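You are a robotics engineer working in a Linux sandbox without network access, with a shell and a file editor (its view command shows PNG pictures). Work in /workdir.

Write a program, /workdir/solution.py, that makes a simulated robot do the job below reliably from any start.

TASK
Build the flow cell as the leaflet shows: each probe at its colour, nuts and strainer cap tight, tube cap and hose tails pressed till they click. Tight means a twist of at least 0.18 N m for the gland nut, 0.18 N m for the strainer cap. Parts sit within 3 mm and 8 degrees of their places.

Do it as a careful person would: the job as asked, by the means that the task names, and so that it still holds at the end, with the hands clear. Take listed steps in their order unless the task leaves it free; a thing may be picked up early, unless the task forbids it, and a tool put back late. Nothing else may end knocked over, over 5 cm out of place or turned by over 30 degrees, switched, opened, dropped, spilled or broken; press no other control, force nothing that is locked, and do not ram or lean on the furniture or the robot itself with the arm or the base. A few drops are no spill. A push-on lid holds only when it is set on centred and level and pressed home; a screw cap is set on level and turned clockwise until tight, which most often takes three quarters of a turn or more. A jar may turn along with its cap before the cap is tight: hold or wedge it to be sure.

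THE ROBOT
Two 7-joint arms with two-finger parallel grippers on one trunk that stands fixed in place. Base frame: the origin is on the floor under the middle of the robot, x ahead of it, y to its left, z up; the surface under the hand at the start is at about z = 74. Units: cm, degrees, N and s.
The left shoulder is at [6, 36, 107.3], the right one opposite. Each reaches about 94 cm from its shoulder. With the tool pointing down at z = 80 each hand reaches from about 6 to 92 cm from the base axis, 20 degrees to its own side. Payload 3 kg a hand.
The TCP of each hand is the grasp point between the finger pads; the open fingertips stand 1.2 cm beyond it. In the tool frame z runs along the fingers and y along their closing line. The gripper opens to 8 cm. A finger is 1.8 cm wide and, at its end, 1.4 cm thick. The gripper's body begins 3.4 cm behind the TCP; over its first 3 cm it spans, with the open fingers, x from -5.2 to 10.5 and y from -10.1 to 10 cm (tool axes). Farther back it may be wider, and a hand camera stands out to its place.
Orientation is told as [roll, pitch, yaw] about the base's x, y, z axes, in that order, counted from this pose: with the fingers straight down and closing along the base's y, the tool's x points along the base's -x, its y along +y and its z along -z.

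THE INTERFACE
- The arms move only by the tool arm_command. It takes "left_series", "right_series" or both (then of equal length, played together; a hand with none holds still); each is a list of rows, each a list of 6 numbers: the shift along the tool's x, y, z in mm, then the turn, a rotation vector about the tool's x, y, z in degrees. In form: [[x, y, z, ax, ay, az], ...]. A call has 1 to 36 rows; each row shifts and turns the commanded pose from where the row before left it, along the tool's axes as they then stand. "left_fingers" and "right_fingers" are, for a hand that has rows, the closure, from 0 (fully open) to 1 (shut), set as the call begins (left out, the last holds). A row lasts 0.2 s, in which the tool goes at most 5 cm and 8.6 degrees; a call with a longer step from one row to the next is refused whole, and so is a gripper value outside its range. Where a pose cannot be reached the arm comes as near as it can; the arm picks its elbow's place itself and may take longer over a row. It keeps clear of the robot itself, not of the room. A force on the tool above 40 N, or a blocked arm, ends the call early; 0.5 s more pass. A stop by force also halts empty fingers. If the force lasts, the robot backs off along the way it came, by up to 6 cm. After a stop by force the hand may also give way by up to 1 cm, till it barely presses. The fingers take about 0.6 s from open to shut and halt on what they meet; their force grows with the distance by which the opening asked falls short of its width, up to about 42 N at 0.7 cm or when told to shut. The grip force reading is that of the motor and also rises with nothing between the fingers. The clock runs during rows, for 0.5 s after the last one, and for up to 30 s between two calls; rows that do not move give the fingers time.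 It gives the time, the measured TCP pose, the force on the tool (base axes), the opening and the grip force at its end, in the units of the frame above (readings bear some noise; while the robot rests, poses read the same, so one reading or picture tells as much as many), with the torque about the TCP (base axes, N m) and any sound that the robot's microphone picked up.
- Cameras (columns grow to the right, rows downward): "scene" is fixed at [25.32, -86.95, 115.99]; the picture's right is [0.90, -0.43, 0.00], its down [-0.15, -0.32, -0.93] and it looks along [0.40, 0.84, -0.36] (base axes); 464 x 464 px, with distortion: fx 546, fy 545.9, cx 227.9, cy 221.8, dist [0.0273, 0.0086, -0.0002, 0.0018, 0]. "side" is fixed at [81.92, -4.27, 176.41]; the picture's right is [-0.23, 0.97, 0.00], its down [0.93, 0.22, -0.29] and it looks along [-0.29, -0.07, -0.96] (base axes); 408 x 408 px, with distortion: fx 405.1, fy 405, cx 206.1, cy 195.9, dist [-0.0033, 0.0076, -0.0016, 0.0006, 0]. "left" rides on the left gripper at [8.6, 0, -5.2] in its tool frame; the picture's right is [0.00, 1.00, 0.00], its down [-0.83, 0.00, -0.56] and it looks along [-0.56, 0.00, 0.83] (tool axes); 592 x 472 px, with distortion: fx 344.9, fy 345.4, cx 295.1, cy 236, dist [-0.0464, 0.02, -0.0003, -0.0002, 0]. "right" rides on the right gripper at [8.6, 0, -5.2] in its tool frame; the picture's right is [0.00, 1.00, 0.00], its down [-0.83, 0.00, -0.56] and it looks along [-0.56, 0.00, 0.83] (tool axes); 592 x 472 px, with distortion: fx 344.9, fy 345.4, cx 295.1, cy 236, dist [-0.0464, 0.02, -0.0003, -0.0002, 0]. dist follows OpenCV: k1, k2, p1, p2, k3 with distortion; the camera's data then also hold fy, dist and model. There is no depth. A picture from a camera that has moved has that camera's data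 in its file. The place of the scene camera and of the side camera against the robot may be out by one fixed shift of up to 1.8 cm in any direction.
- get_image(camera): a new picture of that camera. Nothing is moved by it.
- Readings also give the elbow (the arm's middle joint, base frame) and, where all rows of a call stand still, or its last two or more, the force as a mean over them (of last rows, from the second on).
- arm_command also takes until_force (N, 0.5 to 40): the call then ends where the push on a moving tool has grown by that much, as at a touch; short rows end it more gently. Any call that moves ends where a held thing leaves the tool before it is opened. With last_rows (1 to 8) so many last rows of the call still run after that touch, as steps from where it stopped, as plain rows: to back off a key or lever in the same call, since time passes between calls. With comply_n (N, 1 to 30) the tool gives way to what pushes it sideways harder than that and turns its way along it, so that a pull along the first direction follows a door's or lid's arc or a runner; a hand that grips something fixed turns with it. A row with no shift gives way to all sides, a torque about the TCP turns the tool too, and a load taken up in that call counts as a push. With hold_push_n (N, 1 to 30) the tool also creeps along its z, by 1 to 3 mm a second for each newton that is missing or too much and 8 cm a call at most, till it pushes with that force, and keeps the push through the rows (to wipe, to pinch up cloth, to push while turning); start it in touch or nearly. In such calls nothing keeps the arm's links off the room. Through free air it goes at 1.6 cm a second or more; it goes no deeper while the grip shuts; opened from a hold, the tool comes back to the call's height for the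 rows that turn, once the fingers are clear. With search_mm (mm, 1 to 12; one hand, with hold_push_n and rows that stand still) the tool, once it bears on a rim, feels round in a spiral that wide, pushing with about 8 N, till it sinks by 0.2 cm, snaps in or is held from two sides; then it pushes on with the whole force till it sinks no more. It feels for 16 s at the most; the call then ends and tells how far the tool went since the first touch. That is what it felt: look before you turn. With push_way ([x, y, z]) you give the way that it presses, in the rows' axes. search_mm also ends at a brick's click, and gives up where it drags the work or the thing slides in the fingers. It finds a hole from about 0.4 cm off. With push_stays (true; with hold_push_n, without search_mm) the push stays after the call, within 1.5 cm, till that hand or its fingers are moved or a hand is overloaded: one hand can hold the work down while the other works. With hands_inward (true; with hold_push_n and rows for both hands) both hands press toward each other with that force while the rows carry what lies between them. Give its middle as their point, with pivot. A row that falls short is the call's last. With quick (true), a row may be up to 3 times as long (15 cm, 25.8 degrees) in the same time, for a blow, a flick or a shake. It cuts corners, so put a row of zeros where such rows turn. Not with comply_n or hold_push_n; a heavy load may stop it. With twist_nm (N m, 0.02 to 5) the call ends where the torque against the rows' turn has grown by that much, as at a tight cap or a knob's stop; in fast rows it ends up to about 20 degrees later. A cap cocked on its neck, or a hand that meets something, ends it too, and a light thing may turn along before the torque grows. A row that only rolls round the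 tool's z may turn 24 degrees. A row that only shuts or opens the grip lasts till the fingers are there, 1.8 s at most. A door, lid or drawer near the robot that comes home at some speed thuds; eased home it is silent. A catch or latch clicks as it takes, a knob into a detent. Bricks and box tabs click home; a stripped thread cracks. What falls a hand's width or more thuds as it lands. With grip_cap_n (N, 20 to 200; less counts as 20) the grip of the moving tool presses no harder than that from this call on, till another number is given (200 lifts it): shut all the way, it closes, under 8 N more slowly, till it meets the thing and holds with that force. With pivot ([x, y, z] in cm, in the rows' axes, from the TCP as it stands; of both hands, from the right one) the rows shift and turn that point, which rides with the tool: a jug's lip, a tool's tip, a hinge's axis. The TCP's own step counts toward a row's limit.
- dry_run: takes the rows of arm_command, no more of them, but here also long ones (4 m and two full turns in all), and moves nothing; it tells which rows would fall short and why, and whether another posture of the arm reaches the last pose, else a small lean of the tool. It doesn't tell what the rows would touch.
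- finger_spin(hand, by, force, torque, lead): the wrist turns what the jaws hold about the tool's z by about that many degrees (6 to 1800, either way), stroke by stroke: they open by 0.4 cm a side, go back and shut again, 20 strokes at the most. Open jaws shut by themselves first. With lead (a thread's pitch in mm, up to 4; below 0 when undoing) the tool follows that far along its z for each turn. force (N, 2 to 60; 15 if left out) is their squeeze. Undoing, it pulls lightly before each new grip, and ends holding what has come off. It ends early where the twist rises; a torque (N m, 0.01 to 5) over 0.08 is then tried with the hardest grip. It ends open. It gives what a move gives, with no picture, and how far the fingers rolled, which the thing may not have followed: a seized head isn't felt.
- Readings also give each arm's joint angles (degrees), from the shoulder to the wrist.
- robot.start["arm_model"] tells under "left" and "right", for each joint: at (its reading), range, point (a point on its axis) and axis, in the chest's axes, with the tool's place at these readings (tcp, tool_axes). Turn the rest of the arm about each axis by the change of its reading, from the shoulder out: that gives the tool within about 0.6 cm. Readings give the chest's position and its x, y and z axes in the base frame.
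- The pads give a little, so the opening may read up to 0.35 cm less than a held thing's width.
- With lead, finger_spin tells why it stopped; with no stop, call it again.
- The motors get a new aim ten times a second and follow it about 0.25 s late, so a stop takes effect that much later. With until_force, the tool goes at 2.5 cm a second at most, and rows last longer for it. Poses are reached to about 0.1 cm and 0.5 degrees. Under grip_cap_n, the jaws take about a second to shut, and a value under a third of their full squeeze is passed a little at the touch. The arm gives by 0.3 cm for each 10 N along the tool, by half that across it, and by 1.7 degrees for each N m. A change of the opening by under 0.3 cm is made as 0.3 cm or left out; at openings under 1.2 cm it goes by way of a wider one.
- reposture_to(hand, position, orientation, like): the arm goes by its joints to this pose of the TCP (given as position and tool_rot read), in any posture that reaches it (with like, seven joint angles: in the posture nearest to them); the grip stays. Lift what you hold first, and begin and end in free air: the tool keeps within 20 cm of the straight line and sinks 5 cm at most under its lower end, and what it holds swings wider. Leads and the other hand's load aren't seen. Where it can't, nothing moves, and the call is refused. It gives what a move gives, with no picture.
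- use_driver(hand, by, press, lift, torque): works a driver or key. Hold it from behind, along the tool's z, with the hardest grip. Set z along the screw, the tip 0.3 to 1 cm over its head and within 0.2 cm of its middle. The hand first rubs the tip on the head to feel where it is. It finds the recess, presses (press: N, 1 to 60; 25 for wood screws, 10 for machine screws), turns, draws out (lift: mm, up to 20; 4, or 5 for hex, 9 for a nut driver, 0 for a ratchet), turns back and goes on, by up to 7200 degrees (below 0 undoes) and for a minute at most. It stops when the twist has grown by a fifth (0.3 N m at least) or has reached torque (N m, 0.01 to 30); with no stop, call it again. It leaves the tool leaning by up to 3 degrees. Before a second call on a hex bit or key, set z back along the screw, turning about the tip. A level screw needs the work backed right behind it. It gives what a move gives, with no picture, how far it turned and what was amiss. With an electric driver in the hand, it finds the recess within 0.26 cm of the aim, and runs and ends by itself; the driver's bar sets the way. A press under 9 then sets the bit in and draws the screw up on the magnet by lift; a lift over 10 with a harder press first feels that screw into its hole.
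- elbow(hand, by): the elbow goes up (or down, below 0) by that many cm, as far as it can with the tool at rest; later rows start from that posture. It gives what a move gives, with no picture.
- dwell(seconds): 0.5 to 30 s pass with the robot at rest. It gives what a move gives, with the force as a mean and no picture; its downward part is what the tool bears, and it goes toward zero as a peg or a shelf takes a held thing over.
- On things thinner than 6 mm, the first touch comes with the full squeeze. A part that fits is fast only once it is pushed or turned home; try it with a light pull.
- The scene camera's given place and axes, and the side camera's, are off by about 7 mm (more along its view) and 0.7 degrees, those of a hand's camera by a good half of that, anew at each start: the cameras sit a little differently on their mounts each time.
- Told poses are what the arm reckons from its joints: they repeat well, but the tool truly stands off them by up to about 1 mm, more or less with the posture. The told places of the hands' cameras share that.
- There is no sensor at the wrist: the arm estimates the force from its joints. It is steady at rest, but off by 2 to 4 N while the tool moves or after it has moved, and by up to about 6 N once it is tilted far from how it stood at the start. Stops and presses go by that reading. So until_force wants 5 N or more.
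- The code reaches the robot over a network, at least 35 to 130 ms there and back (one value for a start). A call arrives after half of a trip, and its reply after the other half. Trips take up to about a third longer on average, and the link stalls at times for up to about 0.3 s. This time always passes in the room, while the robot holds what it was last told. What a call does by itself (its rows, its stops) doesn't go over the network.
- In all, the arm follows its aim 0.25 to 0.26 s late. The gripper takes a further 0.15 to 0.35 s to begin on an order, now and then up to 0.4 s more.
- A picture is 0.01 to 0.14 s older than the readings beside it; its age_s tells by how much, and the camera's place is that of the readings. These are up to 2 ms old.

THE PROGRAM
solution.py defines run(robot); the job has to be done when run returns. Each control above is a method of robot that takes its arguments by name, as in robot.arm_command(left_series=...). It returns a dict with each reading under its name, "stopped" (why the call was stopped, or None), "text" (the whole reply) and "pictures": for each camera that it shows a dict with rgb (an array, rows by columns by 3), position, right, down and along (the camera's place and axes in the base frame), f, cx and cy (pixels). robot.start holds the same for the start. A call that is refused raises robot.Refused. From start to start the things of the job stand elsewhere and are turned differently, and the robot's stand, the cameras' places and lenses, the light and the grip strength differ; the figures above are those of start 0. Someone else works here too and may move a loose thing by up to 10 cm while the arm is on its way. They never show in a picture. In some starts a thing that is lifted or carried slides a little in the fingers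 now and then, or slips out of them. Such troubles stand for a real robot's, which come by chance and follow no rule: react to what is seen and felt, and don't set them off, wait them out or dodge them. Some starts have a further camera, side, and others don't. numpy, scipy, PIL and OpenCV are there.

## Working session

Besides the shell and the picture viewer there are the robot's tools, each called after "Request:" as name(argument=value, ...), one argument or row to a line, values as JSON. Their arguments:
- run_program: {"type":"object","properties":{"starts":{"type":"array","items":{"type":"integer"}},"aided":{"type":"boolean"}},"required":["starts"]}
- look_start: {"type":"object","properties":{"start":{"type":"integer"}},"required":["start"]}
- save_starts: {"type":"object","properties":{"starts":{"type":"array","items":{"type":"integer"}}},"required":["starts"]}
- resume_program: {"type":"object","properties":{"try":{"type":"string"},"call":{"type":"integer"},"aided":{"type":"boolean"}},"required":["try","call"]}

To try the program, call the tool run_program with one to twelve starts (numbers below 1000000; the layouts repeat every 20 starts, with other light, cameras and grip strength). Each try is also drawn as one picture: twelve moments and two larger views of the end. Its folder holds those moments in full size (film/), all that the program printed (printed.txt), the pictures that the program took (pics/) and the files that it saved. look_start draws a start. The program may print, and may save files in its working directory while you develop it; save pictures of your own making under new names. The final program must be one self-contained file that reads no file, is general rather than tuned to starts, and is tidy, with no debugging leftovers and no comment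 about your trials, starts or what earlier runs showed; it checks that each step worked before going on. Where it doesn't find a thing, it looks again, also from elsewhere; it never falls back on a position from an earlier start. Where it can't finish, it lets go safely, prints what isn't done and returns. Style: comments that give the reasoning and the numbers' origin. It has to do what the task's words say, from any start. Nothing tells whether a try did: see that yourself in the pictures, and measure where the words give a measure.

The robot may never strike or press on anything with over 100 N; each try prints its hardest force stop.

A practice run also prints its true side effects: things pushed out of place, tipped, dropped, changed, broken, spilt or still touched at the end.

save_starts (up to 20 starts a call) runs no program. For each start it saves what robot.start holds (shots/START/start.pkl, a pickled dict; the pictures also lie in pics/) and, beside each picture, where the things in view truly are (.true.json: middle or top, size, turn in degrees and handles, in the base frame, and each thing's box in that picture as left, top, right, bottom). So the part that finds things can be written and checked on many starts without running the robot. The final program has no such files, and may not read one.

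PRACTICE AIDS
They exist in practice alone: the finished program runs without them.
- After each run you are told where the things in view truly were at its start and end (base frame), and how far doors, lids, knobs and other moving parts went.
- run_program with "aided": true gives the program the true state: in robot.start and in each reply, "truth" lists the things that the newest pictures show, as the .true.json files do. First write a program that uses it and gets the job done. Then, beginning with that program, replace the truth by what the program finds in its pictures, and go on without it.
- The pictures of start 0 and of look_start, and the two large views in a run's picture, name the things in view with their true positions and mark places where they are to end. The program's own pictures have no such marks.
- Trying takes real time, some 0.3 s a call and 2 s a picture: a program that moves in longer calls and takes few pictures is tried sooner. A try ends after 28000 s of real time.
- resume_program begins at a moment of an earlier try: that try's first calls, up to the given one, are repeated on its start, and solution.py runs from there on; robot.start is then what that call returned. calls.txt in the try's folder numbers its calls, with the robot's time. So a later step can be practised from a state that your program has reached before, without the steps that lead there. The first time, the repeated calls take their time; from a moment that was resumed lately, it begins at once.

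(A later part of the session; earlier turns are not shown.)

```bash
cd /workdir; cat src/10_head.py src/50_map.py src/70_plan.py
```

```text
"""Builds the flow cell in the order of its leaflet.

All lengths are cm. A pose is a 4 x 4 matrix. The hand cameras find the things
by fitting outlines of their known shapes to edges in the pictures; a height
map of the bench tells which grasps are free; touch finishes each insertion.
The sizes of the parts, the block and the hand were measured from pictures.
"""
from collections import Counter
from copy import copy
from dataclasses import dataclass, field, replace
from functools import lru_cache, partial
from itertools import chain, groupby, permutations, product

import cv2
import numpy as np
from scipy.spatial.transform import Rotation

TABLE = 74.0
X, Y, Z = np.eye(3)
SIDE = {"left": 1, "right": -1}
FINGERS_DOWN = np.diag([-1.0, 1.0, -1.0])


class Failed(Exception):
    """A step did not work. The message says what was seen or felt; near is where a part may now be."""

    def __init__(self, message, near=None):
        super().__init__(message)
        self.near = near


# ---------------------------------------------------------------- geometry

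def first(entry):
    return entry[0]


def norm(v):
    return float(np.linalg.norm(v))


def unit(v):
    v = np.asarray(v, float)
    return v / np.maximum(np.linalg.norm(v, axis=-1, keepdims=True), 1e-9)


def turn(axis, degrees=1.0):
    return Rotation.from_rotvec(np.multiply(axis, degrees), degrees=True).as_matrix()


def frame(place=(0, 0, 0), axes=np.eye(3)):
    pose = np.eye(4)
    pose[:3, :3], pose[:3, 3] = axes, place
    return pose


def flat(x, y, yaw, z=0.0):
    return frame((x, y, z), turn(Z, yaw))


def shifted(pose, by):
    return frame(pose[:3, 3] + by, pose[:3, :3])


def raised(pose, by):
    return shifted(pose, by * Z)


def inverse(pose):
    return frame(-pose[:3, :3].T @ pose[:3, 3], pose[:3, :3].T)


def moved(pose, points):
    return np.asarray(points, float) @ pose[:3, :3].T + pose[:3, 3]


def along(foot, axis):
    """The pose of a round part: its z runs from the foot up its axis."""
    axis = unit(axis)
    across = unit(np.cross(Z if abs(axis[2]) < 0.7 else Y, axis))
    return frame(foot, np.column_stack([across, np.cross(axis, across), axis]))


def angle_between(a, b):
    return float(np.degrees(np.arccos(np.clip(unit(a) @ unit(b), -1, 1))))


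def bearing(v):
    return float(np.degrees(np.arctan2(v[1], v[0])))


def wrapped(degrees):
    return (degrees + 180) % 360 - 180


def grid(*ranges):
    return np.stack(np.meshgrid(*ranges, indexing="ij"), -1).reshape(-1, len(ranges))


def spaced(low, high, step):
    return np.linspace(low, high, int(round((high - low) / step)) + 1)


# ------------------------------------------------------- what is on the bench

def corners(low, high):
    return grid(*zip(low, high)).astype(float)


def prism(pose, x, y, half_x, half_y, top, radius=0.0):
    """An obstacle: a rounded rectangle, solid from its top down.

    A hand that is clear of such shapes can always rise straight up and come straight down.
    """
    return (*moved(pose, (x, y, 0))[:2], *pose[:2, 0], half_x, half_y, radius, top)


def part_prisms(part):
    level, steep = norm(part.axis[:2]), abs(part.axis[2])
    prisms = []
    for low, high, radius, _ in part.kind.drums:
        pose = flat(*part.at((low + high) / 2)[:2], bearing(part.axis))
        half, top = level * (high - low) / 2, max(part.at(low)[2], part.at(high)[2]) + level * radius
        prisms.append(prism(pose, 0, 0, half, 0, top, radius) if steep > 0.7
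                      else prism(pose, 0, 0, half + steep * radius, radius, top))
    return prisms


def distances(points, prisms):
    """How far each point lies beside each prism."""
    x, y, cos, sin, half_x, half_y, radius, _ = prisms.T
    x, y = points[:, :1] - x, points[:, 1:2] - y
    return np.maximum(np.hypot(np.maximum(abs(x * cos + y * sin) - half_x, 0),
                               np.maximum(abs(y * cos - x * sin) - half_y, 0)) - radius, 0)


def room(points, margins, prisms):
    """The least clearance of the points, in units of their margins (sideways, upward)."""
    middle = points.mean(0, keepdims=True)
    prisms = prisms[(distances(middle, prisms)[0] < np.linalg.norm((points - middle)[:, :2], axis=1).max() + 3)
                    & (prisms[:, -1] > points[:, 2].min() - 1.5)]
    above = np.maximum(points[:, 2:] - prisms[:, -1], 0)
    return float(np.hypot(distances(points, prisms) / margins[0], above / margins[1]).min(initial=3.0))


@dataclass
class Bench:
    block: np.ndarray = None
    leaflet: np.ndarray = None
    trays: dict = field(default_factory=dict)
    loose: list = field(default_factory=list)
    fitted: dict = field(default_factory=dict)     # the part in each seat

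    @staticmethod
    def covers(point):
        return 36 < point[0] < 92 and abs(point[1]) < 72

    def floor_at(self, point):
        """The height of whatever a part would rest on here."""
        x, y, _ = moved(inverse(self.block), point)
        for (*centre, top), _, outer in PORTS.values():
            if norm(np.subtract(centre, (x, y))) < outer + 0.4:
                return top
        if abs(x) < PLATE[0] and abs(y) < PLATE[1]:
            return BAR[1][2] if BAR[0][1] < y < BAR[1][1] else PLATE[2]
        on_tray = any((abs(moved(inverse(tray), point)[:2]) < TRAY[:2]).all() for tray in self.trays.values())
        return TRAY_FLOOR if on_tray else TABLE

    def open_area(self, view, on_block=False):
        """Where a picture can show a loose part: the leaflet and the labels have parts' colours."""
        area = view.free.copy()
        behind = LEAFLET[[1, 3]] * (1, 1, 0) + TABLE * Z
        view.paint(area, moved(self.leaflet, np.vstack([LEAFLET, behind])), 0)
        if not on_block:
            view.paint(area, moved(self.block, corners((*-PLATE[:2], TABLE), PLATE)), 0)
            view.paint(area, moved(self.block, corners(BAR[0], (*BAR[1][:2], 79.8))), 0)
        for part in self.fitted.values():
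            view.paint(area, part.skin(None, 0.2), 0)
        return area

    def move_block(self, pose):
        self.fitted = {seat: part.carried(pose @ inverse(self.block)) for seat, part in self.fitted.items()}
        self.block = pose

    def forget(self, part):
        same = [other for other in self.loose if other.kind is part.kind]
        nearest = min(same, key=lambda other: norm(other.middle - part.middle))
        self.loose.remove(nearest)
        return nearest

    def without(self, part):
        return replace(self, loose=[other for other in self.loose if other is not part])

    def obstacles(self):
        prisms = [prism(np.eye(4), 0, 0, 200, 200, TABLE)]
        if self.block is not None:
            prisms += [prism(self.block, 0, 0, *PLATE), prism(self.block, 0, 1, 14.1, 2.4, BAR[1][2])]
            prisms += [prism(self.block, x, y, 0, 0, top, outer) for (x, y, top), _, outer in PORTS.values()]
            for x in (-12, 12):     # a hose socket has a pedestal, and a duct to the bar
                prisms += [prism(self.block, x, -4, 1.35, 1.35, 76), prism(self.block, x, -2.2, 1, 0.8, 77.2)]
        if self.leaflet is not None:
            # A stair covers the slope; its steps are finer at the foot, where parts may roll.
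            stair = np.linspace(0, 1, 13)[:, None] ** 1.5 * LEAFLET_UP
            for low, high in zip(stair, stair[1:]):
                prisms.append(prism(self.leaflet, low[0] + 8, 0, 8.1, LEAFLET_HALF + 0.5, LEAFLET[0, 2] + high[2]))
        for side, tray in self.trays.items():
            prisms.append(prism(tray, 0, 0, *TRAY[:2], TRAY_FLOOR))
            for k in (1, -1):
                prisms += [prism(tray, k * (TRAY[0] - 0.15), 0, 0.15, *TRAY[1:]),
                           prism(tray, 0, k * (TRAY[1] - 0.15), TRAY[0], 0.15, TRAY[2])]
            prisms += [prism(tray, x, y, 0, 0, top, outer) for x, y, top, _, outer in HOLDERS[side]]
        for part in (*self.loose, *self.fitted.values()):
            prisms += part_prisms(part)
        return np.float32(prisms)


# ---------------------------------------------------------------- planning

@dataclass(eq=False)
class Seat:
    """Where a part belongs. The heights are those of its foot."""
    kind: Kind
    port: object
    entry: float              # it meets the opening
    let_go: float             # it rests by itself
    home: float               # it is tight or has clicked
    sunk: float = -1.0        # so much of it is then hidden
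    mate: "Seat" = None       # the part that it goes on or into
    finish: str = ""          # "turn" or "click"
    visited: bool = False     # a part was lowered here, and nobody has looked since
    felt: bool = False        # a part was felt to go in
    turned: float = 0.0       # degrees by which it has been screwed on
    detours: int = 0          # parts moved or looked at again for its sake
    done: bool = False

    def __str__(self):
        port = f"probe port {self.port + 1}" if isinstance(self.port, int) else f"the {self.port} port"
        return f"the {self.kind.name} at {port}"

    def place(self, bench, height):
        """The point at this height on the line along which the part goes in."""
        if mate := bench.fitted.get(self.mate):
            return mate.at((height - mate.at(0)[2]) / mate.axis[2])
        return np.append(moved(bench.block, PORTS[self.port][0])[:2], height)

    def expected(self, bench):
        return Part(self.kind, frame(self.place(bench, self.home)), sunk=self.sunk)

    def settled(self, part):
        """The height of a part that is down is known better than a picture can tell it."""
        return part.placed(raised(part.pose, self.home - part.at(0)[2]))


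def leaflet_steps(colours):
    """The seats in the leaflet's order; colours are those of the three probe ports' labels."""
    seals = [Seat(SEAL, port, 79.8, 79.1, 79.1, 0.75) for port in range(3)]
    probes = [Seat(PROBES[colours[seal.port]], seal.port, 80.7, 76.45, 76.45, 4.25, seal) for seal in seals]
    probes.sort(key=lambda seat: KINDS.index(seat.kind))
    # A nut is let go 0.3 above its thread: any lower, and the palm would meet the probe.
    nuts = [Seat(NUT, probe.port, 85.35, 79.6, 78.9, mate=probe, finish="turn") for probe in probes]
    screen = Seat(SCREEN, "strainer", 79.6, 75.8, 75.8, 3.85)
    tube = Seat(TUBE, "sight", 78.78, 75.8, 75.8, 3.05)
    return [*seals, *probes, *nuts,
            screen, Seat(CAP, "strainer", 81.2, 78.93, 78.45, mate=screen, finish="turn"),
            tube, Seat(FLOAT, "sight", 85.4, 84.75, 78.4, mate=tube),
            Seat(LID, "sight", 85.4, 84.7, 84.45, mate=tube, finish="click"),
            *(Seat(TAIL, port, 77.2, 76.15, 76.0, 1.2, finish="click") for port in ("in", "out"))]


def seat_for(part, seats):
    return next((seat for seat in seats if seat.kind is part.kind and not seat.done), None)


@dataclass
class Move:
    """A pose in which a hand takes a part or lets it go; the cost includes what has to follow."""
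    cost: float = np.inf
    arm: Arm = None
    tool: np.ndarray = None
    gap: float = 0.0          # how wide the fingers stand open there
    held: Part = None
    part: Part = None


# A plain grasp in free space costs about 1; each further step makes a mishap likelier.
HANDOVER, PUT_STANDING, PUT_LYING, PUT_INVERTED, PUT_ANYHOW = 7, 7, 20, 30, 45
YAWS = tuple(range(-180, 180, 15))
LEANS = (0, -12, 12, -24, 24)
# Low over the bench the camera (at -27) or the box opposite it (at 48) comes down to the fingertips.
LOW_LEANS = (-27, 48)
ALL_LEANS = (*LEANS, 36, 48)
HAND_SPAN = 15     # things farther than this from a part are clear of the hand that takes it
MEETING = np.array([61, 0, 99])     # where the hands meet; their cameras then clear the cell


def cheapest(*moves):
    return min(moves, key=lambda move: move.cost, default=Move())


def crowding(clearance):
    return clearance ** -2 if clearance > 0.35 else np.inf


def finger_crowding(tool, gap, prisms):
    return crowding(room(moved(tool, finger_points(round(gap, 1))), (0.3, 0.03), prisms))


def best_pose(arm, tools, width, prisms, bound=np.inf, others=None):
    """The cheapest of these poses for fingers that open round something of this width.

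    For a grasp, others are all obstacles but the part: none may come between it and a pad.
    The hand may then stand a little aside, as the pads push the part to their middle.
    """
    best, asides = Move(bound), (0,) if others is None else (0, -0.35, 0.35)
    for cost, tool in sorted(((arm.strain(tool), tool) for tool in tools), key=first):
        if cost + 0.5 >= best.cost:
            break
        body = np.vstack([moved(tool, HAND_BODY), arm.posture(tool)[0] + WRIST_BALL])
        cost += crowding(room(body, (0.9, 0.35), prisms))
        # Something tall between the camera and the fingers spoils the pictures.
        sight = np.linspace(moved(tool, 1.2 * Z), moved(tool, TOLD_MOUNT[:3, 3]), 10)[3:] + 1.5 * Z
        cost += 4 * max(0, 1 - room(sight, (1.0, 0.8), prisms))
        for aside, spare in [(aside, 1.2) for aside in asides] + [(0, 0.7)]:
            if cost + 0.25 < best.cost:
                pose, gap = tool @ frame(aside * Y), round(width + spare, 1) if width else 0.0
                total = cost + finger_crowding(pose, gap, prisms)
                if total < best.cost and (others is None or finger_crowding(pose, width, others) < np.inf):
                    best = Move(total, arm, pose, gap)
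    return best if best.arm else Move()


def hold(kind, angle, height, depth):
    """A part in the tool frame that is upright when the hand leans by this angle.

    At this height on it, its axis crosses the tool's, depth beyond the TCP.
    """
    axis = turn(Y, -angle) @ -Z
    return Part(kind, along(depth * Z - height * axis, axis))


def top_hold(kind, angle, tips):
    """A hold from above, with the fingers' lowest corner at this height on the part."""
    return hold(kind, angle, tips + overhang(angle) - 0.5 * np.cos(np.radians(angle)), 0.5)


def hold_angle(held):
    """The lean at which a held part is upright; one held by its ends counts as lying."""
    return 90.0 if endwise(held) else float(np.degrees(np.arctan2(held.axis[0], -held.axis[2])))


def hold_cost(held):
    """A short contact is unsure, and so is one with a collar just beside the pads."""
    width, touched = contact(held)
    return 0.3 / touched ** 2 if touched > 0.34 and contact(held, 0.2)[0] == width else np.inf


def both_ways(part):
    return (part, part.reversed()) if part.kind.alike else (part,)


def carrying(held, height, point, yaw, lean):
    """The tool pose that brings this height on a held part to a point."""
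    axes = tool_axes(yaw, lean)
    return frame(point - axes @ held.at(height), axes)


def grasps(part, floor):
    """The ways of taking a part: (cost, hold, yaws, lean). A lift keeps the tips off low things."""
    kind = part.kind

    def depth(height, lean, lift):
        centre = part.at(height)[2]
        tips = max(floor + 0.15, centre - 0.9) + lift
        return (tips + overhang(lean) - centre) / np.cos(np.radians(lean))

    for lift in (0, 0.3, 0.5, 0.7):
        if not part.lying:
            for lean in ALL_LEANS:
                held = (top_hold(kind, lean, kind.tips + lift) if part.upright
                        else top_hold(kind, lean, 0.6 * kind.length + lift).reversed())
                yield 2 * lift + abs(lean) / 20, held, YAWS, lean
            continue
        # A stubby part is best taken aslant, so that it can be stood up; any other crosswise.
        heights = (kind.length / 2 + spaced(0, 0.7, 0.35) if kind.stubby
                   else (kind.across, 1, kind.length - 1))
        for angle, height in product((*range(-138, -41, 12), 63, *range(78, 139, 12)), heights):
            lean = angle - np.sign(angle) * angle_between(part.axis, Z)
            if LOW_LEANS[0] - 4 < lean < LOW_LEANS[1] + 4:
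                held = hold(kind, angle, height, depth(height, lean, lift))
                cost = 2 * lift + abs(lean) / 40 + (not kind.stubby and height != kind.across)
                # Pads that meet it askew turn it square as they close.
                for askew in (0, -12, 12, -24, 24):
                    yield cost + abs(askew) / 4, held, [bearing(part.axis) + 180 * (angle > 0) + askew], lean
        # Where a wall leaves no room beside it, it can be moved by its ends.
        for lean, way, askew in product(ALL_LEANS, (Y, -Y), (0, -12, 12)) if kind.length < 6 and lift < 0.6 else ():
            held = Part(kind, along(depth(kind.length / 2, lean, lift) * Z - kind.length / 2 * way, way))
            yield 4 * lift + abs(lean) / 20 + abs(askew) / 4, held, [bearing(part.axis) - 90 * way[1] + askew], lean


def rests(held):
    """The ways of putting a held part down: (cost, lean, its tilt when it has come to rest).

    It may be let go tilted by 0.6 of the angle at which it would tip over the other way.
    """
    if endwise(held):
        return [(PUT_LYING, 0, 90)]
    kind, ways = held.kind, []
    tipping = np.degrees(np.arctan2(kind.drums[0][2], kind.length / 2))
    inverted = PUT_STANDING if kind.alike else PUT_INVERTED if kind.stubby else np.inf
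    for tilt, cost in ((0, PUT_STANDING), (90, PUT_LYING), (-90, PUT_LYING), (180, inverted)):
        exact = wrapped(hold_angle(held) - tilt)
        lean = float(np.clip(exact, *LOW_LEANS))
        limit = min(30, 0.6 * (90 - tipping if tilt % 180 else tipping))
        lowest = (held.skin() @ tool_axes(0, lean)[2]).min()
        if cost < np.inf and abs(exact - lean) <= limit and lowest < 0.5 - overhang(lean):
            ways.append((cost + 2 * abs(exact - lean) / limit, lean, tilt))
    return sorted(ways) or [(PUT_ANYHOW, 0, np.copysign(90, hold_angle(held)))]


def meeting_pose(arm, spread):
    """The hands meet in a V of this angle, cameras outside; under 87 degrees they would touch."""
    return frame(MEETING, tool_axes(-90 * arm.side, -spread / 2))


class Planner:
    """Finds the next move for a seat's part; with no seat, for a part that is only in the way."""

    def __init__(self, arms, bench, seat=None):
        self.arms, self.bench, self.seat, self.prisms = arms, bench, seat, bench.obstacles()
        self.onward_costs = {}

    def seating(self, arm, held, yaws=YAWS):
        """Into its seat; a part that is held too low is let go some way short of it."""
        seat, best = self.seat, Move()
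        held = min(both_ways(held), key=lambda part: abs(hold_angle(part)))
        lean = hold_angle(held)
        for short in (0, 0.2, 0.4, 0.6) if abs(lean) < 32 else ():
            cost = 6 * short + abs(lean) / 20
            foot = seat.place(self.bench, seat.let_go + short * (seat.entry - seat.let_go))
            if cost + 0.5 < best.cost:
                tools = [carrying(held, 0, foot, yaw, lean) for yaw in yaws]
                move = best_pose(arm, tools, contact(held)[0], self.prisms, best.cost - cost)
                best = cheapest(best, replace(move, cost=move.cost + cost, held=held))
        return best

    def taking(self, giver, held):
        """Over to the other hand, which takes the part by its top, clear of the giver's fingers."""
        taker, = (arm for arm in self.arms if arm is not giver)
        best = Move()
        for part, angle in product(both_ways(held), LEANS):
            spread = (-hold_angle(part) - angle) % 360
            if not 87 <= spread <= 185 or endwise(part):
                continue
            giving, taking = meeting_pose(giver, spread), meeting_pose(taker, spread)
            for lift in spaced(0, 1, 0.125):
                new = top_hold(held.kind, angle, held.kind.tips + lift)
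                tool = carrying(new, 0, moved(giving, part.at(0)), *yaw_and_lean(taking))
                fingers = moved(inverse(tool) @ giving, finger_points(2.0))
                if fingers[abs(fingers[:, 0]) < 1.3, 2].min(initial=9) > 1.2 + 0.3:
                    cost = HANDOVER + hold_cost(new)
                    if cost + 1 < best.cost:
                        cost += self.seating(taker, new).cost
                        best = cheapest(best, Move(cost, taker, tool, contact(new)[0] + 1.4, new, part))
                    break
        return best

    def onward_cost(self, arm, held):
        """The cost of going on from this hold, by whichever way."""
        key = arm, held.pose[:3, 2:].round(1).tobytes()
        if key not in self.onward_costs:
            self.onward_costs[key] = self.onward(arm, held).cost
        return self.onward_costs[key]

    def onward(self, arm, held):
        """The seating or the handover that comes next, or a move with no arm to put the part down."""
        best = Move(rests(held)[0][0] + 4)
        if self.seat:
            best = cheapest(best, self.seating(arm, held))
        if self.seat and best.cost > HANDOVER:
            best = cheapest(best, self.taking(arm, held))
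        return best

    def fetching(self, parts, arms, yaws=None):
        """The best grasp of any of these parts."""
        best = Move()
        surrounded = [(part, self.bench.without(part).obstacles()) for part in parts]
        for part, others in surrounded + [(part.reversed(), others) for part, others in surrounded
                                          if part.lying and part.kind.alike]:
            prisms = np.vstack([others, np.float32(part_prisms(part))])
            ways = sorted(grasps(part, self.bench.floor_at(part.middle)), key=first)
            for (cost, held, free_yaws, lean), arm in product(ways, arms):
                cost += hold_cost(held)
                least = cost + (HANDOVER if part.lying else 1)
                if least + 0.5 >= best.cost:
                    continue
                height = (0.5 * Z - held.at(0)) @ held.axis
                tools = [carrying(held, height, part.at(height), yaw, lean)
                         for yaw in (yaws if yaws and not part.lying else free_yaws)]
                move = best_pose(arm, tools, contact(held)[0], prisms, best.cost - least, others)
                if move.arm:
                    cost += move.cost + self.onward_cost(arm, held)
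                    best = cheapest(best, replace(move, cost=cost, held=held, part=part))
        return best

    def blockers(self, parts):
        """The loose parts round these, which cannot be taken; first those whose going would help."""
        def distance(other):
            return min(norm((other.middle - part.middle)[:2]) for part in parts)

        def cost_without(other):
            cost = Planner(self.arms, self.bench.without(other), self.seat).fetching(parts, self.arms).cost
            return min(cost, 2 * PUT_ANYHOW) + distance(other) - other.middle[2]

        if not Planner(self.arms, replace(self.bench, loose=parts), None).fetching(parts, self.arms).arm:
            return []
        return sorted((other for other in self.bench.loose if other not in parts and distance(other) < HAND_SPAN),
                      key=cost_without)

    def shut_in(self, seats):
        """The loose parts for later seats that could hardly be taken once this seat is filled."""
        fitted = {**self.bench.fitted, self.seat: self.seat.expected(self.bench)}
        for part in self.bench.loose:
            if part.kind is not self.seat.kind and norm((part.middle - fitted[self.seat].middle)[:2]) < HAND_SPAN:
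                later = Planner(self.arms, replace(self.bench, loose=[part], fitted=fitted), seat_for(part, seats))
                if later.fetching([part], self.arms).cost > PUT_LYING + 4:
                    yield part

    def free_spots(self, count):
        """Places on the table or in a tray that are far from everything, and from each other."""
        spots = grid(spaced(48, 72, 3), spaced(-45, 45, 3), [0])
        spots[:, 2] = [self.bench.floor_at(spot) for spot in spots]
        apart = np.where(self.prisms[:, -1] > spots[:, 2:] + 0.05, distances(spots, self.prisms), 10).min(1)
        scores = np.where((apart > 4) & (spots[:, 2] <= TRAY_FLOOR), np.minimum(apart, 10), -np.inf)
        return spots[peaks(scores - abs(spots[:, 1]) / 15, spots, count, 14)]

    def setting_down(self, arm, held):
        """Onto the bench, so that the next grasp of it is a good one."""
        kind, best = held.kind, Move()
        for (_, lean, tilt), spot in product(rests(held), self.free_spots(5)):
            lowest = ((np.vstack([held.skin(), finger_points(2.0) + 0.1 * Z]) - held.middle)
                      @ tool_axes(0, lean)[2]).min()
            for yaws in np.split(np.array(YAWS), 4 if tilt % 180 else 1):
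                tools = [carrying(held, kind.length / 2, spot - lowest * Z, yaw, lean) for yaw in yaws]
                move = best_pose(arm, tools, contact(held)[0], self.prisms, best.cost - 2)
                if move.arm:
                    axis = (unit(held.carried(move.tool).axis * (1, 1, 0) + 1e-6 * X) if tilt % 180
                            else -Z if tilt and not kind.alike else Z)
                    middle = spot + (kind.radius if tilt % 180 else kind.length / 2) * Z
                    part = Part(kind, along(middle - kind.length / 2 * axis, axis))
                    ahead = min(self.fetching([part], self.arms).cost, 2 * PUT_INVERTED)
                    best = cheapest(best, replace(move, cost=move.cost + ahead, held=held, part=part))
        return best

    def turning(self, height):
        """The arm and the range of yaws for the longest free stroke round the seat's axis."""
        place, best = self.seat.place(self.bench, height), (0, None, 0, 0)
        for arm in self.arms:
            tools = sorted((frame(place, tool_axes(yaw, 0)) for yaw in range(-180, 180, 10)), key=arm.unwrapped_yaw)
            costs = [best_pose(arm, [tool], 2 * self.seat.kind.radius - 0.1, self.prisms).cost for tool in tools]
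            for free, run in groupby(range(len(tools)), key=lambda k: costs[k] < 9):
                run = list(run)
                low, high = arm.unwrapped_yaw(tools[run[0]]), arm.unwrapped_yaw(tools[run[-1]])
                worth = (high - low) / (4 + np.mean([costs[k] for k in run])) if free and high - low > 35 else 0
                best = max(best, (worth, arm, low, high), key=first)
        return best[1:]

    def touching(self, point, leans, prisms):
        """Shut fingertips on a point; a leaning hand touches with their lower edge."""
        best = Move()
        for arm, lean in product(self.arms, leans):
            touch = np.array([-0.9 * np.sign(lean), 0, 1.2])
            tools = [frame(point - tool_axes(yaw, lean) @ touch, tool_axes(yaw, lean)) for yaw in YAWS]
            move = best_pose(arm, tools, 0, prisms, best.cost - abs(lean) / 8)
            best = cheapest(best, replace(move, cost=move.cost + abs(lean) / 8))
        return best

    def pressing(self):
        top = self.bench.fitted[self.seat].at(self.seat.kind.length)[2]
        return self.touching(self.seat.place(self.bench, top + 0.1), LEANS, self.prisms)

    def dragging(self, part):
        """Where the fingertips bear on a part that lies too close to a wall, and the stroke that frees it."""
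        others, skin = self.bench.without(part).obstacles(), part.skin()
        walls = others[others[:, -1] > skin[:, 2].min() + 0.3]

        def openness(stroke):
            return sum(np.minimum(distances(skin + share * stroke, walls).min(1), 3).mean() for share in (0.3, 0.6, 1))

        for stroke in sorted((3 * turn(Z, yaw)[:, 0] for yaw in YAWS), key=openness, reverse=True)[:6:2]:
            # Bearing on its far half, the fingertips push it as well as rub it.
            point = np.append((part.middle - 0.15 * part.kind.radius * stroke)[:2], skin[:, 2].max())
            swept = np.vstack([others - np.pad(share * stroke[:2], (0, 6)) for share in (0, 0.5, 1)])
            move = self.touching(point, ALL_LEANS, swept + 0.2 * np.eye(8)[-1])
            if move.arm:
                return replace(move, part=part.carried(frame(stroke)))
        return Move()

    def viewpoints(self, point, distance, count, leans):
        """An arm, and poses from which its camera sees a point from different sides."""
        def outlook(arm):
            tools = [viewpoint(point, distance, yaw, lean) for yaw in YAWS for lean in leans]
            costs = np.array([arm.strain(arm.lifted(tool, self.prisms)) for tool in tools])
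            sides = np.array([tool[:3, 1] for tool in tools])
            picked = peaks(-costs, sides, count, 1.2)     # a chord of 1.2 is some 75 degrees
            return sum(costs[picked]) + 10 * (count - len(picked)), arm, [tools[k] for k in picked]

        _, arm, tools = min(map(outlook, self.arms), key=first)
        return arm, [arm.lifted(tool, self.prisms) for tool in sorted(tools, key=arm.unwrapped_yaw)]
```

```bash
cd /workdir; cat src/60_arm.py; cat dev/hook.py dev/stress.py dev/build.sh
```

```text
# ------------------------------------------------------------ hands and arms

CARRY = 87.3          # whatever travels stays above this: the finished cell is 86 high
GIVE = 0.015          # cm by which the arm yields sideways to a newton
# An arm waits far enough out that joint 2 is well off zero; there, joints 1 and 3 would line up.
HOME, HOME_JOINTS = np.array([63, 57, 98]), [-20, 15, 0, 113, 0, 52, -20]


@lru_cache(4096)
def tool_axes(yaw, lean):
    """The fingers always close along a level line. A positive lean raises the camera's side."""
    return turn(Z, yaw) @ turn(Y, lean) @ FINGERS_DOWN


def yaw_and_lean(tool):
    return np.degrees([np.arctan2(-tool[0, 1], tool[1, 1]), np.arctan2(tool[2, 0], -tool[2, 2])])


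def overhang(lean):
    """How far the lowest corner of a finger (1.2 long, 1.8 wide) is below the TCP."""
    return 1.2 * np.cos(np.radians(lean)) + 0.9 * abs(np.sin(np.radians(lean)))


def shell(low, high, step):
    """Points on the faces of a box."""
    points = grid(*(spaced(a, b, step) for a, b in zip(low, high)))
    return points[((points == low) | (points == high)).any(1)]


def hand_body():
    """The hand without its fingers, in the tool frame; the housing thickens toward the wrist."""
    housing = shell((-2.1, -10.2, -10), (2.1, 10.2, -3.4), 1.05)
    housing[:, 0] *= 1 + 0.08 * (-3.4 - housing[:, 2])
    wrist = [ring(z * Z, 4.6, 1, 1.5)[0] for z in spaced(-26, -10, 2)]
    return np.vstack([housing, *wrist,
                      shell((-5.2, -1.6, -8), (-2.7, 1.6, -4), 0.8),        # box opposite the camera
                      shell((7.5, -1.7, -8), (10.9, 1.7, -4.6), 0.85),      # camera
                      shell((2.5, -1.2, -9.5), (7.5, 1.2, -7.3), 1.2)])     # its strut


HAND_BODY = hand_body()
WRIST_BALL = 6.5 * unit(shell((-1, -1, -1), (1, 1, 1), 0.4))


@lru_cache(64)
def finger_points(gap):
    """A finger is 1.45 thick at its tip and 3 at its root."""
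    finger = shell((-0.9, 0, -3.3), (0.9, 1.45, 1.2), 0.45)
    finger[:, 1] = gap / 2 + finger[:, 1] * (1 + 0.24 * (1.2 - finger[:, 2]))
    return np.vstack([finger, finger * (1, -1, 1)])


def endwise(held):
    """Whether the pads bear on a held part's ends; otherwise they bear on its sides."""
    return abs(held.axis[1]) > 0.7


def contact(held, margin=0.0):
    """The width of a held part between the pads, and the length along which they touch it."""
    if endwise(held):
        return held.kind.length, 2 * held.kind.drums[0][2]
    heights = np.arange(0.025, held.kind.length, 0.05)
    x, _, z = (held.at(0) + heights[:, None] * held.axis).T
    heights = heights[(abs(x) < 0.9 + margin) & (z > -0.65 - margin) & (z < 1.2 + margin)]
    radii = np.array([max(radius for low, high, radius, _ in held.kind.drums if low <= height <= high)
                      for height in heights] + [0])
    return 2 * radii.max(), 0.05 * np.sum(radii[:-1] == radii.max())


def viewpoint(point, distance, yaw, lean):
    """The tool pose that has a point at this distance, a little above the picture's middle."""
    axes = tool_axes(yaw, lean)
    return frame(point - axes @ moved(TOLD_MOUNT, distance * unit((0, -0.1, 1))), axes)


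class Arm:
    """One arm: its readings, its motions and its camera."""

    def __init__(self, robot, name, readings):
        self.robot, self.name, self.side, self.readings = robot, name, SIDE[name], readings
        self.shoulder = np.array([6, 36 * self.side, 107.3])
        self.home = frame(HOME * (1, self.side, 1), tool_axes(0, 0))
        self.mount = TOLD_MOUNT
        self.offset = np.zeros(3)    # makes both arms agree on where the block is
        self.bias = np.zeros(3)      # of the position reading against the camera's exact place
        self.aim = self.pose         # the commanded pose, to which all rows are added
        self.held = None             # the part in the fingers, in the tool frame
        self.held_gap = 0.0
        self.setbacks = 0            # how many steps have failed since it was gripped
        self.heard = ""
        self.mishaps = []            # poses in which something went wrong
        self.wound_up = False        # a joint has run into its limit

    def read(self, what):
        return np.array(self.readings[f"{self.name}_{what}"], float)

    @property
    def pose(self):
        axes = Rotation.from_euler("xyz", self.read("tool_rot"), degrees=True).as_matrix() @ FINGERS_DOWN
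        return frame(self.read("position") - self.bias + self.offset, axes)

    @property
    def gap(self):
        return float(self.read("finger_gap"))

    @property
    def parked(self):
        return norm((self.aim - self.home)[:3, 3]) < 2

    def posture(self, tool):
        """With the elbow up: the wrist centre, its distance from the shoulder, its roll and its bend.

        From arm_model: upper arm 32.7, forearm 39.3; the wrist centre lies 20.7 behind the TCP
        and 8.8 to the side of the tool's axis from which the forearm comes.
        """
        pointing = tool[:3, 2]
        hub = wrist = tool[:3, 3] - 20.7 * pointing
        for _ in range(3):
            span = norm(wrist - self.shoulder)
            line = (wrist - self.shoulder) / span
            droop = np.arccos(min(1, (39.3 ** 2 + span ** 2 - 32.7 ** 2) / (2 * 39.3 * span)))
            forearm = np.cos(droop) * line - np.sin(droop) * unit(Z - line[2] * line)
            out = unit(forearm - (forearm @ pointing) * pointing)
            wrist = hub - 8.8 * out
        roll = np.degrees(np.arctan2(-out @ tool[:3, 1], -out @ tool[:3, 0]))
        bend = angle_between(forearm, pointing) * np.sign(out[:2] @ line[:2])
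        return wrist, norm(wrist - self.shoulder), wrapped(self.side * roll + 45) - 45, bend

    def strain(self, tool):
        """What a pose costs the arm; infinite if it, or the way down to it, is out of reach.

        The arm is straight at 72; joint 7 rolls from -209 to 119; a nearly straight wrist
        makes the joints whirl; and the other hand waits beyond y = 30. A pose like one
        that has failed costs more, so that the next attempt is made another way.
        """
        cost = 1.5 * sum(norm((tool - pose)[:2, 3]) < 3 and norm((tool - pose)[:3, :3]) < 0.8
                         for pose in self.mishaps)
        for pose in (tool, raised(tool, max(0, 95 - tool[2, 3]))):
            _, span, roll, bend = self.posture(pose)
            if span > 70.7 or bend < 14 or not -195 < roll < 105 or self.side * pose[1, 3] < -30:
                return np.inf
            cost += max(0, span - 66) / 8 + max(0, 30 - bend) / 24 + abs(roll + 20) / 400
        return cost + 0.5 * self.parked

    def within_reach(self, tool):
        """The pose, drawn toward the shoulder as far as need be."""
        while self.posture(tool)[1] > 70.7:
            tool = shifted(tool, unit((self.shoulder - tool[:3, 3]) * (1, 1, 0)))
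        return tool

    def in_passing(self, tool):
        """A pose on the way, set more upright where the wrist would be nearly straight."""
        yaw, lean = yaw_and_lean(tool)
        while self.posture(tool)[3] < 40 and abs(lean) > 3:
            lean *= 0.85
            tool = frame(tool[:3, 3], tool_axes(yaw, lean))
        return self.within_reach(tool)

    def unwrapped_yaw(self, tool):
        """The tool's yaw counted so that going from one to another keeps joint 7 in its range."""
        yaw = yaw_and_lean(tool)[0]
        about = bearing(tool[:3, 3] - self.shoulder) + self.side * self.posture(tool)[2]
        return about + wrapped(yaw - about)

    def send(self, rows, gap=None, **options):
        """Plays rows; returns why they were stopped, if they were."""
        if gap is not None:
            options[f"{self.name}_fingers"] = float(np.clip(1 - gap / 8, 0, 1))
        for start in range(0, len(rows), 36):
            series = np.array(rows[start:start + 36], float).tolist()
            reply = self.robot.arm_command(**{f"{self.name}_series": series}, **options)
            self.readings.update(reply)
            self.heard += str(reply.get("heard", ""))
            stopped = reply["stopped"] or ("out of reach" if "out of reach" in reply["text"] else None)
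            if stopped:
                self.aim = self.pose
                break
        if self.held and self.gap < self.held_gap - 0.45:
            name, self.held = self.held.kind.name, None
            raise Failed(f"the {name} slipped out of the {self.name} hand", near=self.aim[:3, 3])
        return stopped

    def follow(self, poses, step=4.6, still=0, **options):
        rows = []
        for pose in poses:
            shift = pose[:3, 3] - self.aim[:3, 3]
            spin = Rotation.from_matrix(self.aim[:3, :3].T @ pose[:3, :3]).as_rotvec(degrees=True)
            count = int(max(norm(shift) / step, norm(spin) / 8.5)) + 1
            rows += [[*(10 * shift / count @ self.aim[:3, :3] @ turn(spin, k / count)), *spin / count]
                     for k in range(count)]
            self.aim = pose
        return self.send(rows + [[0] * 6] * still, **options)

    def go(self, *poses, **options):
        """A move through free air."""
        stopped = self.follow(poses, **options)
        if stopped == "out of reach":
            stopped = self.follow(poses[-1:], **options)
        if stopped == "out of reach":
            self.wound_up = True
            self.mishaps.append(poses[-1])
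            raise Failed(f"the {self.name} hand does not reach its pose")
        if stopped:
            self.follow([], still=2)     # time for emptied fingers to shut, so that a slip shows
            raise Failed(f"the {self.name} hand was stopped on its way ({stopped})", near=self.aim[:3, 3])

    def lifted(self, tool, prisms):
        """The pose raised until the hand and its load are above all things and clear of the leaflet."""
        points = [HAND_BODY, finger_points(2.0)] + ([self.held.skin()] if self.held else [])
        points = moved(tool, np.vstack(points))
        rise = max(0, CARRY - points[:, 2].min())
        while room(points + rise * Z, (1.5, 1.0), prisms) < 1:
            rise += 1
        return raised(tool, rise)

    def travel(self, goal, prisms, **options):
        """Straight up, over, and straight down; a goal close by is approached directly."""
        if self.wound_up:
            self.park(prisms)
        ends = [(*self.lifted(pose, prisms)[:3, 3], self.unwrapped_yaw(pose), yaw_and_lean(pose)[1])
                for pose in (self.aim, goal)]
        change = np.subtract(*ends)
        if norm(goal[:2, 3] - self.aim[:2, 3]) > 2 or norm(change[3:]) > 12:
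            count = int(max(norm(change[:3]) / 4.2, norm(change[3:]) / 8.3)) + 2
            way = [self.lifted(frame(point[:3], tool_axes(*point[3:])), prisms)
                   for point in np.linspace(*ends, count)]
            way[1:-1] = [self.lifted(self.in_passing(pose), prisms) for pose in way[1:-1]]
            if way[0][2, 3] > self.aim[2, 3] + 0.3:
                self.go(way[0])
            if way[-1][2, 3] < goal[2, 3] + 0.3:
                return self.go(*way[1:-1], goal, **options)
            self.go(*way[1:], gap=options.get("gap"))
        return self.go(goal, **options)

    def park(self, prisms):
        """Goes home, and there puts the elbow back up: the reach is reckoned for that posture."""
        if self.parked and not self.wound_up:
            return
        self.wound_up = False
        try:
            self.travel(self.home, prisms)
        except Failed:
            if not self.wound_up:
                raise
            # A move by the joints may sink 5 on its way.
            self.follow([raised(self.lifted(self.aim, prisms), 6)])
        if self.wound_up or abs(self.read("joint angles") - HOME_JOINTS).max() > 35:
            self.wound_up = False
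            try:
                reply = self.robot.reposture_to(hand=self.name, position=self.home[:3, 3].tolist(),
                                                orientation=[0, 0, 0], like=HOME_JOINTS)
            except self.robot.Refused:
                reply = self.robot.elbow(hand=self.name, by=10)
            self.readings.update(reply)
            self.aim = self.pose

    def look(self):
        """A picture. Its camera's place has no noise, so it also tells where the tool really is."""
        picture = self.robot.get_image(camera=self.name)["pictures"][self.name]
        view = View(picture, self.mount, self.gap, self.offset)
        self.bias = self.bias + 0.3 * (self.pose - view.tool)[:3, 3]
        self.aim = view.tool
        return view

    def grip(self, held):
        """Shuts the fingers; the opening tells whether the part is between them."""
        width = contact(held)[0]
        self.follow([], still=1, gap=0, grip_cap_n=20 if held.kind in DELICATE else 200)
        if self.gap > width + 0.2:
            self.follow([], still=3)
        # The pads give by up to 0.35.
        if not width - 0.35 < self.gap < width + 0.2:
            message = f"the fingers shut to {self.gap:.1f} cm, but the {held.kind.name} is {width:.1f} wide"
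            self.release(max(width, self.gap) + 0.7)
            raise Failed(message, near=self.aim[:3, 3])
        self.held, self.held_gap, self.setbacks = held, self.gap, 0

    def release(self, gap):
        self.held = None
        self.follow([], still=1, gap=gap)

    def lower(self, goal, step, force=8):
        """A guarded move; returns how far short of the goal a touch ended it."""
        self.follow([goal], step, until_force=force)
        return norm((self.aim - goal)[:3, 3])

    def feel_in(self):
        """Lets a part that bears on a rim feel its way into the opening."""
        self.follow([], still=3, hold_push_n=10, search_mm=3, push_way=(-self.aim[2, :3]).tolist())
        self.aim = self.pose

    def press(self):
        """Pushes down, some 4 N more at each step, until it clicks or nears the 40 N limit.

        The arm bends outward under the load. That would jam the part, so each step also
        gives way to the sideways force.
        """
        unloaded = self.read("ft_force")
        for _ in range(16):
            force = self.read("ft_force") - unloaded
            if self.clicked or force[2] > 33:
                break
            if self.follow([shifted(self.aim, GIVE * force * (1, 1, 0) - 0.2 * Z)], still=1):
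                break
        self.follow([self.pose], still=1)

    @property
    def clicked(self):
        return "snap" in self.heard or "click" in self.heard

    def roll(self, degrees, step=24, lead=0.0, **options):
        """Rolls the tool, clockwise if positive, and advances it by lead for each turn."""
        count = int(abs(degrees) / step) + 1
        advance = lead * degrees / 360
        self.aim = self.aim @ frame(advance * Z, turn(Z, degrees))
        return self.send([[0, 0, 10 * advance / count, 0, 0, degrees / count]] * count, **options)




# ---- dev hook (not part of the final program)
import pickle as _pk, traceback as _tb, time as _tm
np.set_printoptions(precision=2, suppress=True, linewidth=200)
_S = dict(n=0, t=0.0, job=None, truth=None)
def _log(*a):
    with open('log.txt', 'a') as f: print(f"{_S['n']:4d} {_S['t']:6.1f}", *a, file=f)
def _pp(p): return None if p is None else (p.kind.name, p.pose, p.sunk)
def _d(x):
    if isinstance(x, Part): return f"<{x.kind.name} {x.at(0)} ax{x.axis}" + (f" sh{x.fit.share:.2f}>" if x.fit else ">")
    if isinstance(x, Move): return f"[{x.cost:.1f} {x.arm.name} {x.tool[:3,3]} {yaw_and_lean(x.tool).round()} gap{x.gap:.1f}]" if x.arm else f"[{x.cost:.1f}]"
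    if isinstance(x, Fit): return f"fit{x.values} sh{x.share:.2f}"
    if isinstance(x, Arm): return x.name
    if isinstance(x, (list, tuple)): return ' '.join(_d(y) for y in x)
    if isinstance(x, np.ndarray): return f"{x[:3,3]}" if x.shape == (4, 4) else str(x) if x.size < 5 else ''
    if isinstance(x, float): return f"{x:.2f}"
    return str(x) if isinstance(x, (Seat, int, str, type(None))) else ''
class _Proxy:
    def __init__(s, r): s._r = r; s.start = r.start; s.Refused = r.Refused
    def __getattr__(s, name):
        def call(**k):
            o = getattr(s._r, name)(**k); _S['n'] += 1; _S['t'] = o.get('time_s', _S['t']); j = _S['job']
            if name == 'get_image':
                h = k['camera']; a = [a for a in j.arms if a.name == h][0]; b = j.bench
                _pk.dump(dict(pic={q: v for q, v in o['pictures'][h].items() if q != 'rgb'}, hand=h, gap=a.gap, mount=a.mount, offset=a.offset, held=_pp(a.held), truth=o.get('truth'),
                              block=b.block, leaflet=b.leaflet, trays=b.trays, loose=[_pp(p) for p in b.loose], fitted={j.seats.index(q): _pp(p) for q, p in b.fitted.items()}), open(f"look{_S['n']:04d}.pk", 'wb'))
                _log('  look', h, a.pose[:3, 3])
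            elif name == 'arm_command':
                h = 'left' if 'left_series' in k else 'right'
                x = {q: v for q, v in k.items() if 'series' not in q and q != 'push_way'}
                _log('   ', h[0], len(k[h + '_series']), x or '', np.array(o[h + '_position']), np.array(o[h + '_tool_rot']), 'F', np.array(o[h + '_ft_force']), 'T', o[h + '_ft_torque'][2], 'g', o[h + '_finger_gap'], o[h + '_finger_force'], o.get('heard') or '', (o['stopped'] or '')[:110], 'OUT-OF-REACH' * ('out of reach' in o['text']))
            else: _log('   ', name)
            return o
        return call
def _wrap(owner, name, before):
    f = owner[name] if isinstance(owner, dict) else getattr(owner, name)
    def g(*a, **k):
        if before: _log('>>', name, _d(a[1:]))
        try: r = f(*a, **k)
        except Failed as e:
            if before: _log('!!', name, e)
            raise
        if not before: _log('  =', name, _d(r))
        return r
    owner.__setitem__(name, g) if isinstance(owner, dict) else setattr(owner, name, g)
for _n in 'relocate refit_held refit_block find_in_port find_parts calibrate find_block find_tray find_leaflet label_colours'.split(): _wrap(globals(), _n, False)
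for _n in 'survey review search inspect fetch put_down hand_over insert press_home tighten find_block_again'.split(): _wrap(Job, _n, True)
for _n in 'lower'.split(): _wrap(Arm, _n, False)
_init = Job.__init__
def _init2(s, r): _init(s, r); _S['job'] = s
Job.__init__ = _init2
_run = run
def run(robot):
    try: _run(_Proxy(robot))
    finally: print(f"sim {_S['t']:.0f}s calls {_S['n']} cpu {_tm.process_time():.0f}s")
_adv = Job.advance
def _adv2(s, seat):
    if _S['t'] > 1500: raise Lost('dev time limit')
    return _adv(s, seat)
Job.advance = _adv2
# ---- dev only: injected drops
_rng = None; _drops = {}
_send = Arm.send
def _send2(s, rows, gap=None, **o):
    name = s.held.kind.name.replace('blue ', '').replace('red ', '').replace('yellow ', '') if s.held else None
    if name in _drops and 'until_force' not in o and 'twist_nm' not in o and s.held.fit is not None or name in _drops and _drops[name][0] == 'lift' and 'twist_nm' not in o and 'until_force' not in o:
        phase, u, skip = _drops[name]
        d = s.aim[:3, 3] - s.pose[:3, 3]; job = _S['job']
        near = norm((s.aim[:3, 3] - job.bench.block[:3, 3])[:2]) < 16 and s.aim[2, 3] < 97
        now = 'transit' if norm(d[:2]) > 8 and near else 'lift' if d[2] > 5 and norm(d[:2]) < 2 else 'descent' if d[2] < -3 and norm(d[:2]) < 2 and near else None
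        if now == phase and not all(a.held for a in job.arms):
            _drops[name] = (phase, u, skip - 1)
            if skip == 0:
                del _drops[name]
                moving = [r for r in rows if any(r)]; k = max(0, int(u * len(moving)) - 1); held, s.held = s.held, None
                if k: _send(s, moving[:k])
                _send(s, moving[k:k + 2], gap=s.gap + 1.0); _send(s, [[0] * 6] * 2, gap=0)
                s.aim = s.pose; _log('## DROP', held.kind.name, phase, round(u, 2), s.aim[:3, 3]); print('## DROP', held.kind.name, phase, s.aim[:3, 3].round(1))
                raise Failed(f"the {held.kind.name} slipped out of the {s.name} hand", near=s.aim[:3, 3])
    return _send(s, rows, gap, **o)
Arm.send = _send2
_run3 = run
def run(robot):
    global _rng
    _rng = np.random.default_rng(int(abs(np.array(robot.start['pictures']['scene']['rgb'], float).sum())))
    for name in _rng.choice(['seal', 'probe', 'nut', 'screen', 'strainer cap', 'sight tube', 'float', 'tube cap', 'hose tail'], 5, replace=False):
        _drops[str(name)] = (str(_rng.choice(['lift', 'transit', 'descent'], p=[.15, .6, .25])), _rng.uniform(.45, 1), int(_rng.integers(3 if name in ('seal', 'probe', 'nut') else 2 if name == 'hose tail' else 1)))
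    _log('drops', _drops); _run3(robot)
def _adv3(s, seat):
    if _S['t'] > 1900: raise Lost('dev time limit')
    _S.setdefault('t0', {}).setdefault(seat, _S['t'])
    try:
        if _S['t'] - _S['t0'][seat] > 330: raise Lost('seat time limit')
        return _adv(s, seat)
    except Lost as e:
        print('## GIVEN UP', seat, e); _log('## GIVEN UP', seat, e)
        for a in s.arms:
            if a.held: s.attempt('x', s.put_down, a)
        s.bench.fitted[seat] = seat.expected(s.bench); seat.done = True
        for q in s.seats:
            if q.mate is seat and seat.kind is TUBE: q.done = True; s.bench.fitted[q] = q.expected(s.bench)
Job.advance = _adv3
#!/bin/bash
cd /workdir; cat src/*.py > solution.py; [ -n "$1" ] && cat dev/$1.py >> solution.py; python3 -m py_compile solution.py && wc -l solution.py
```

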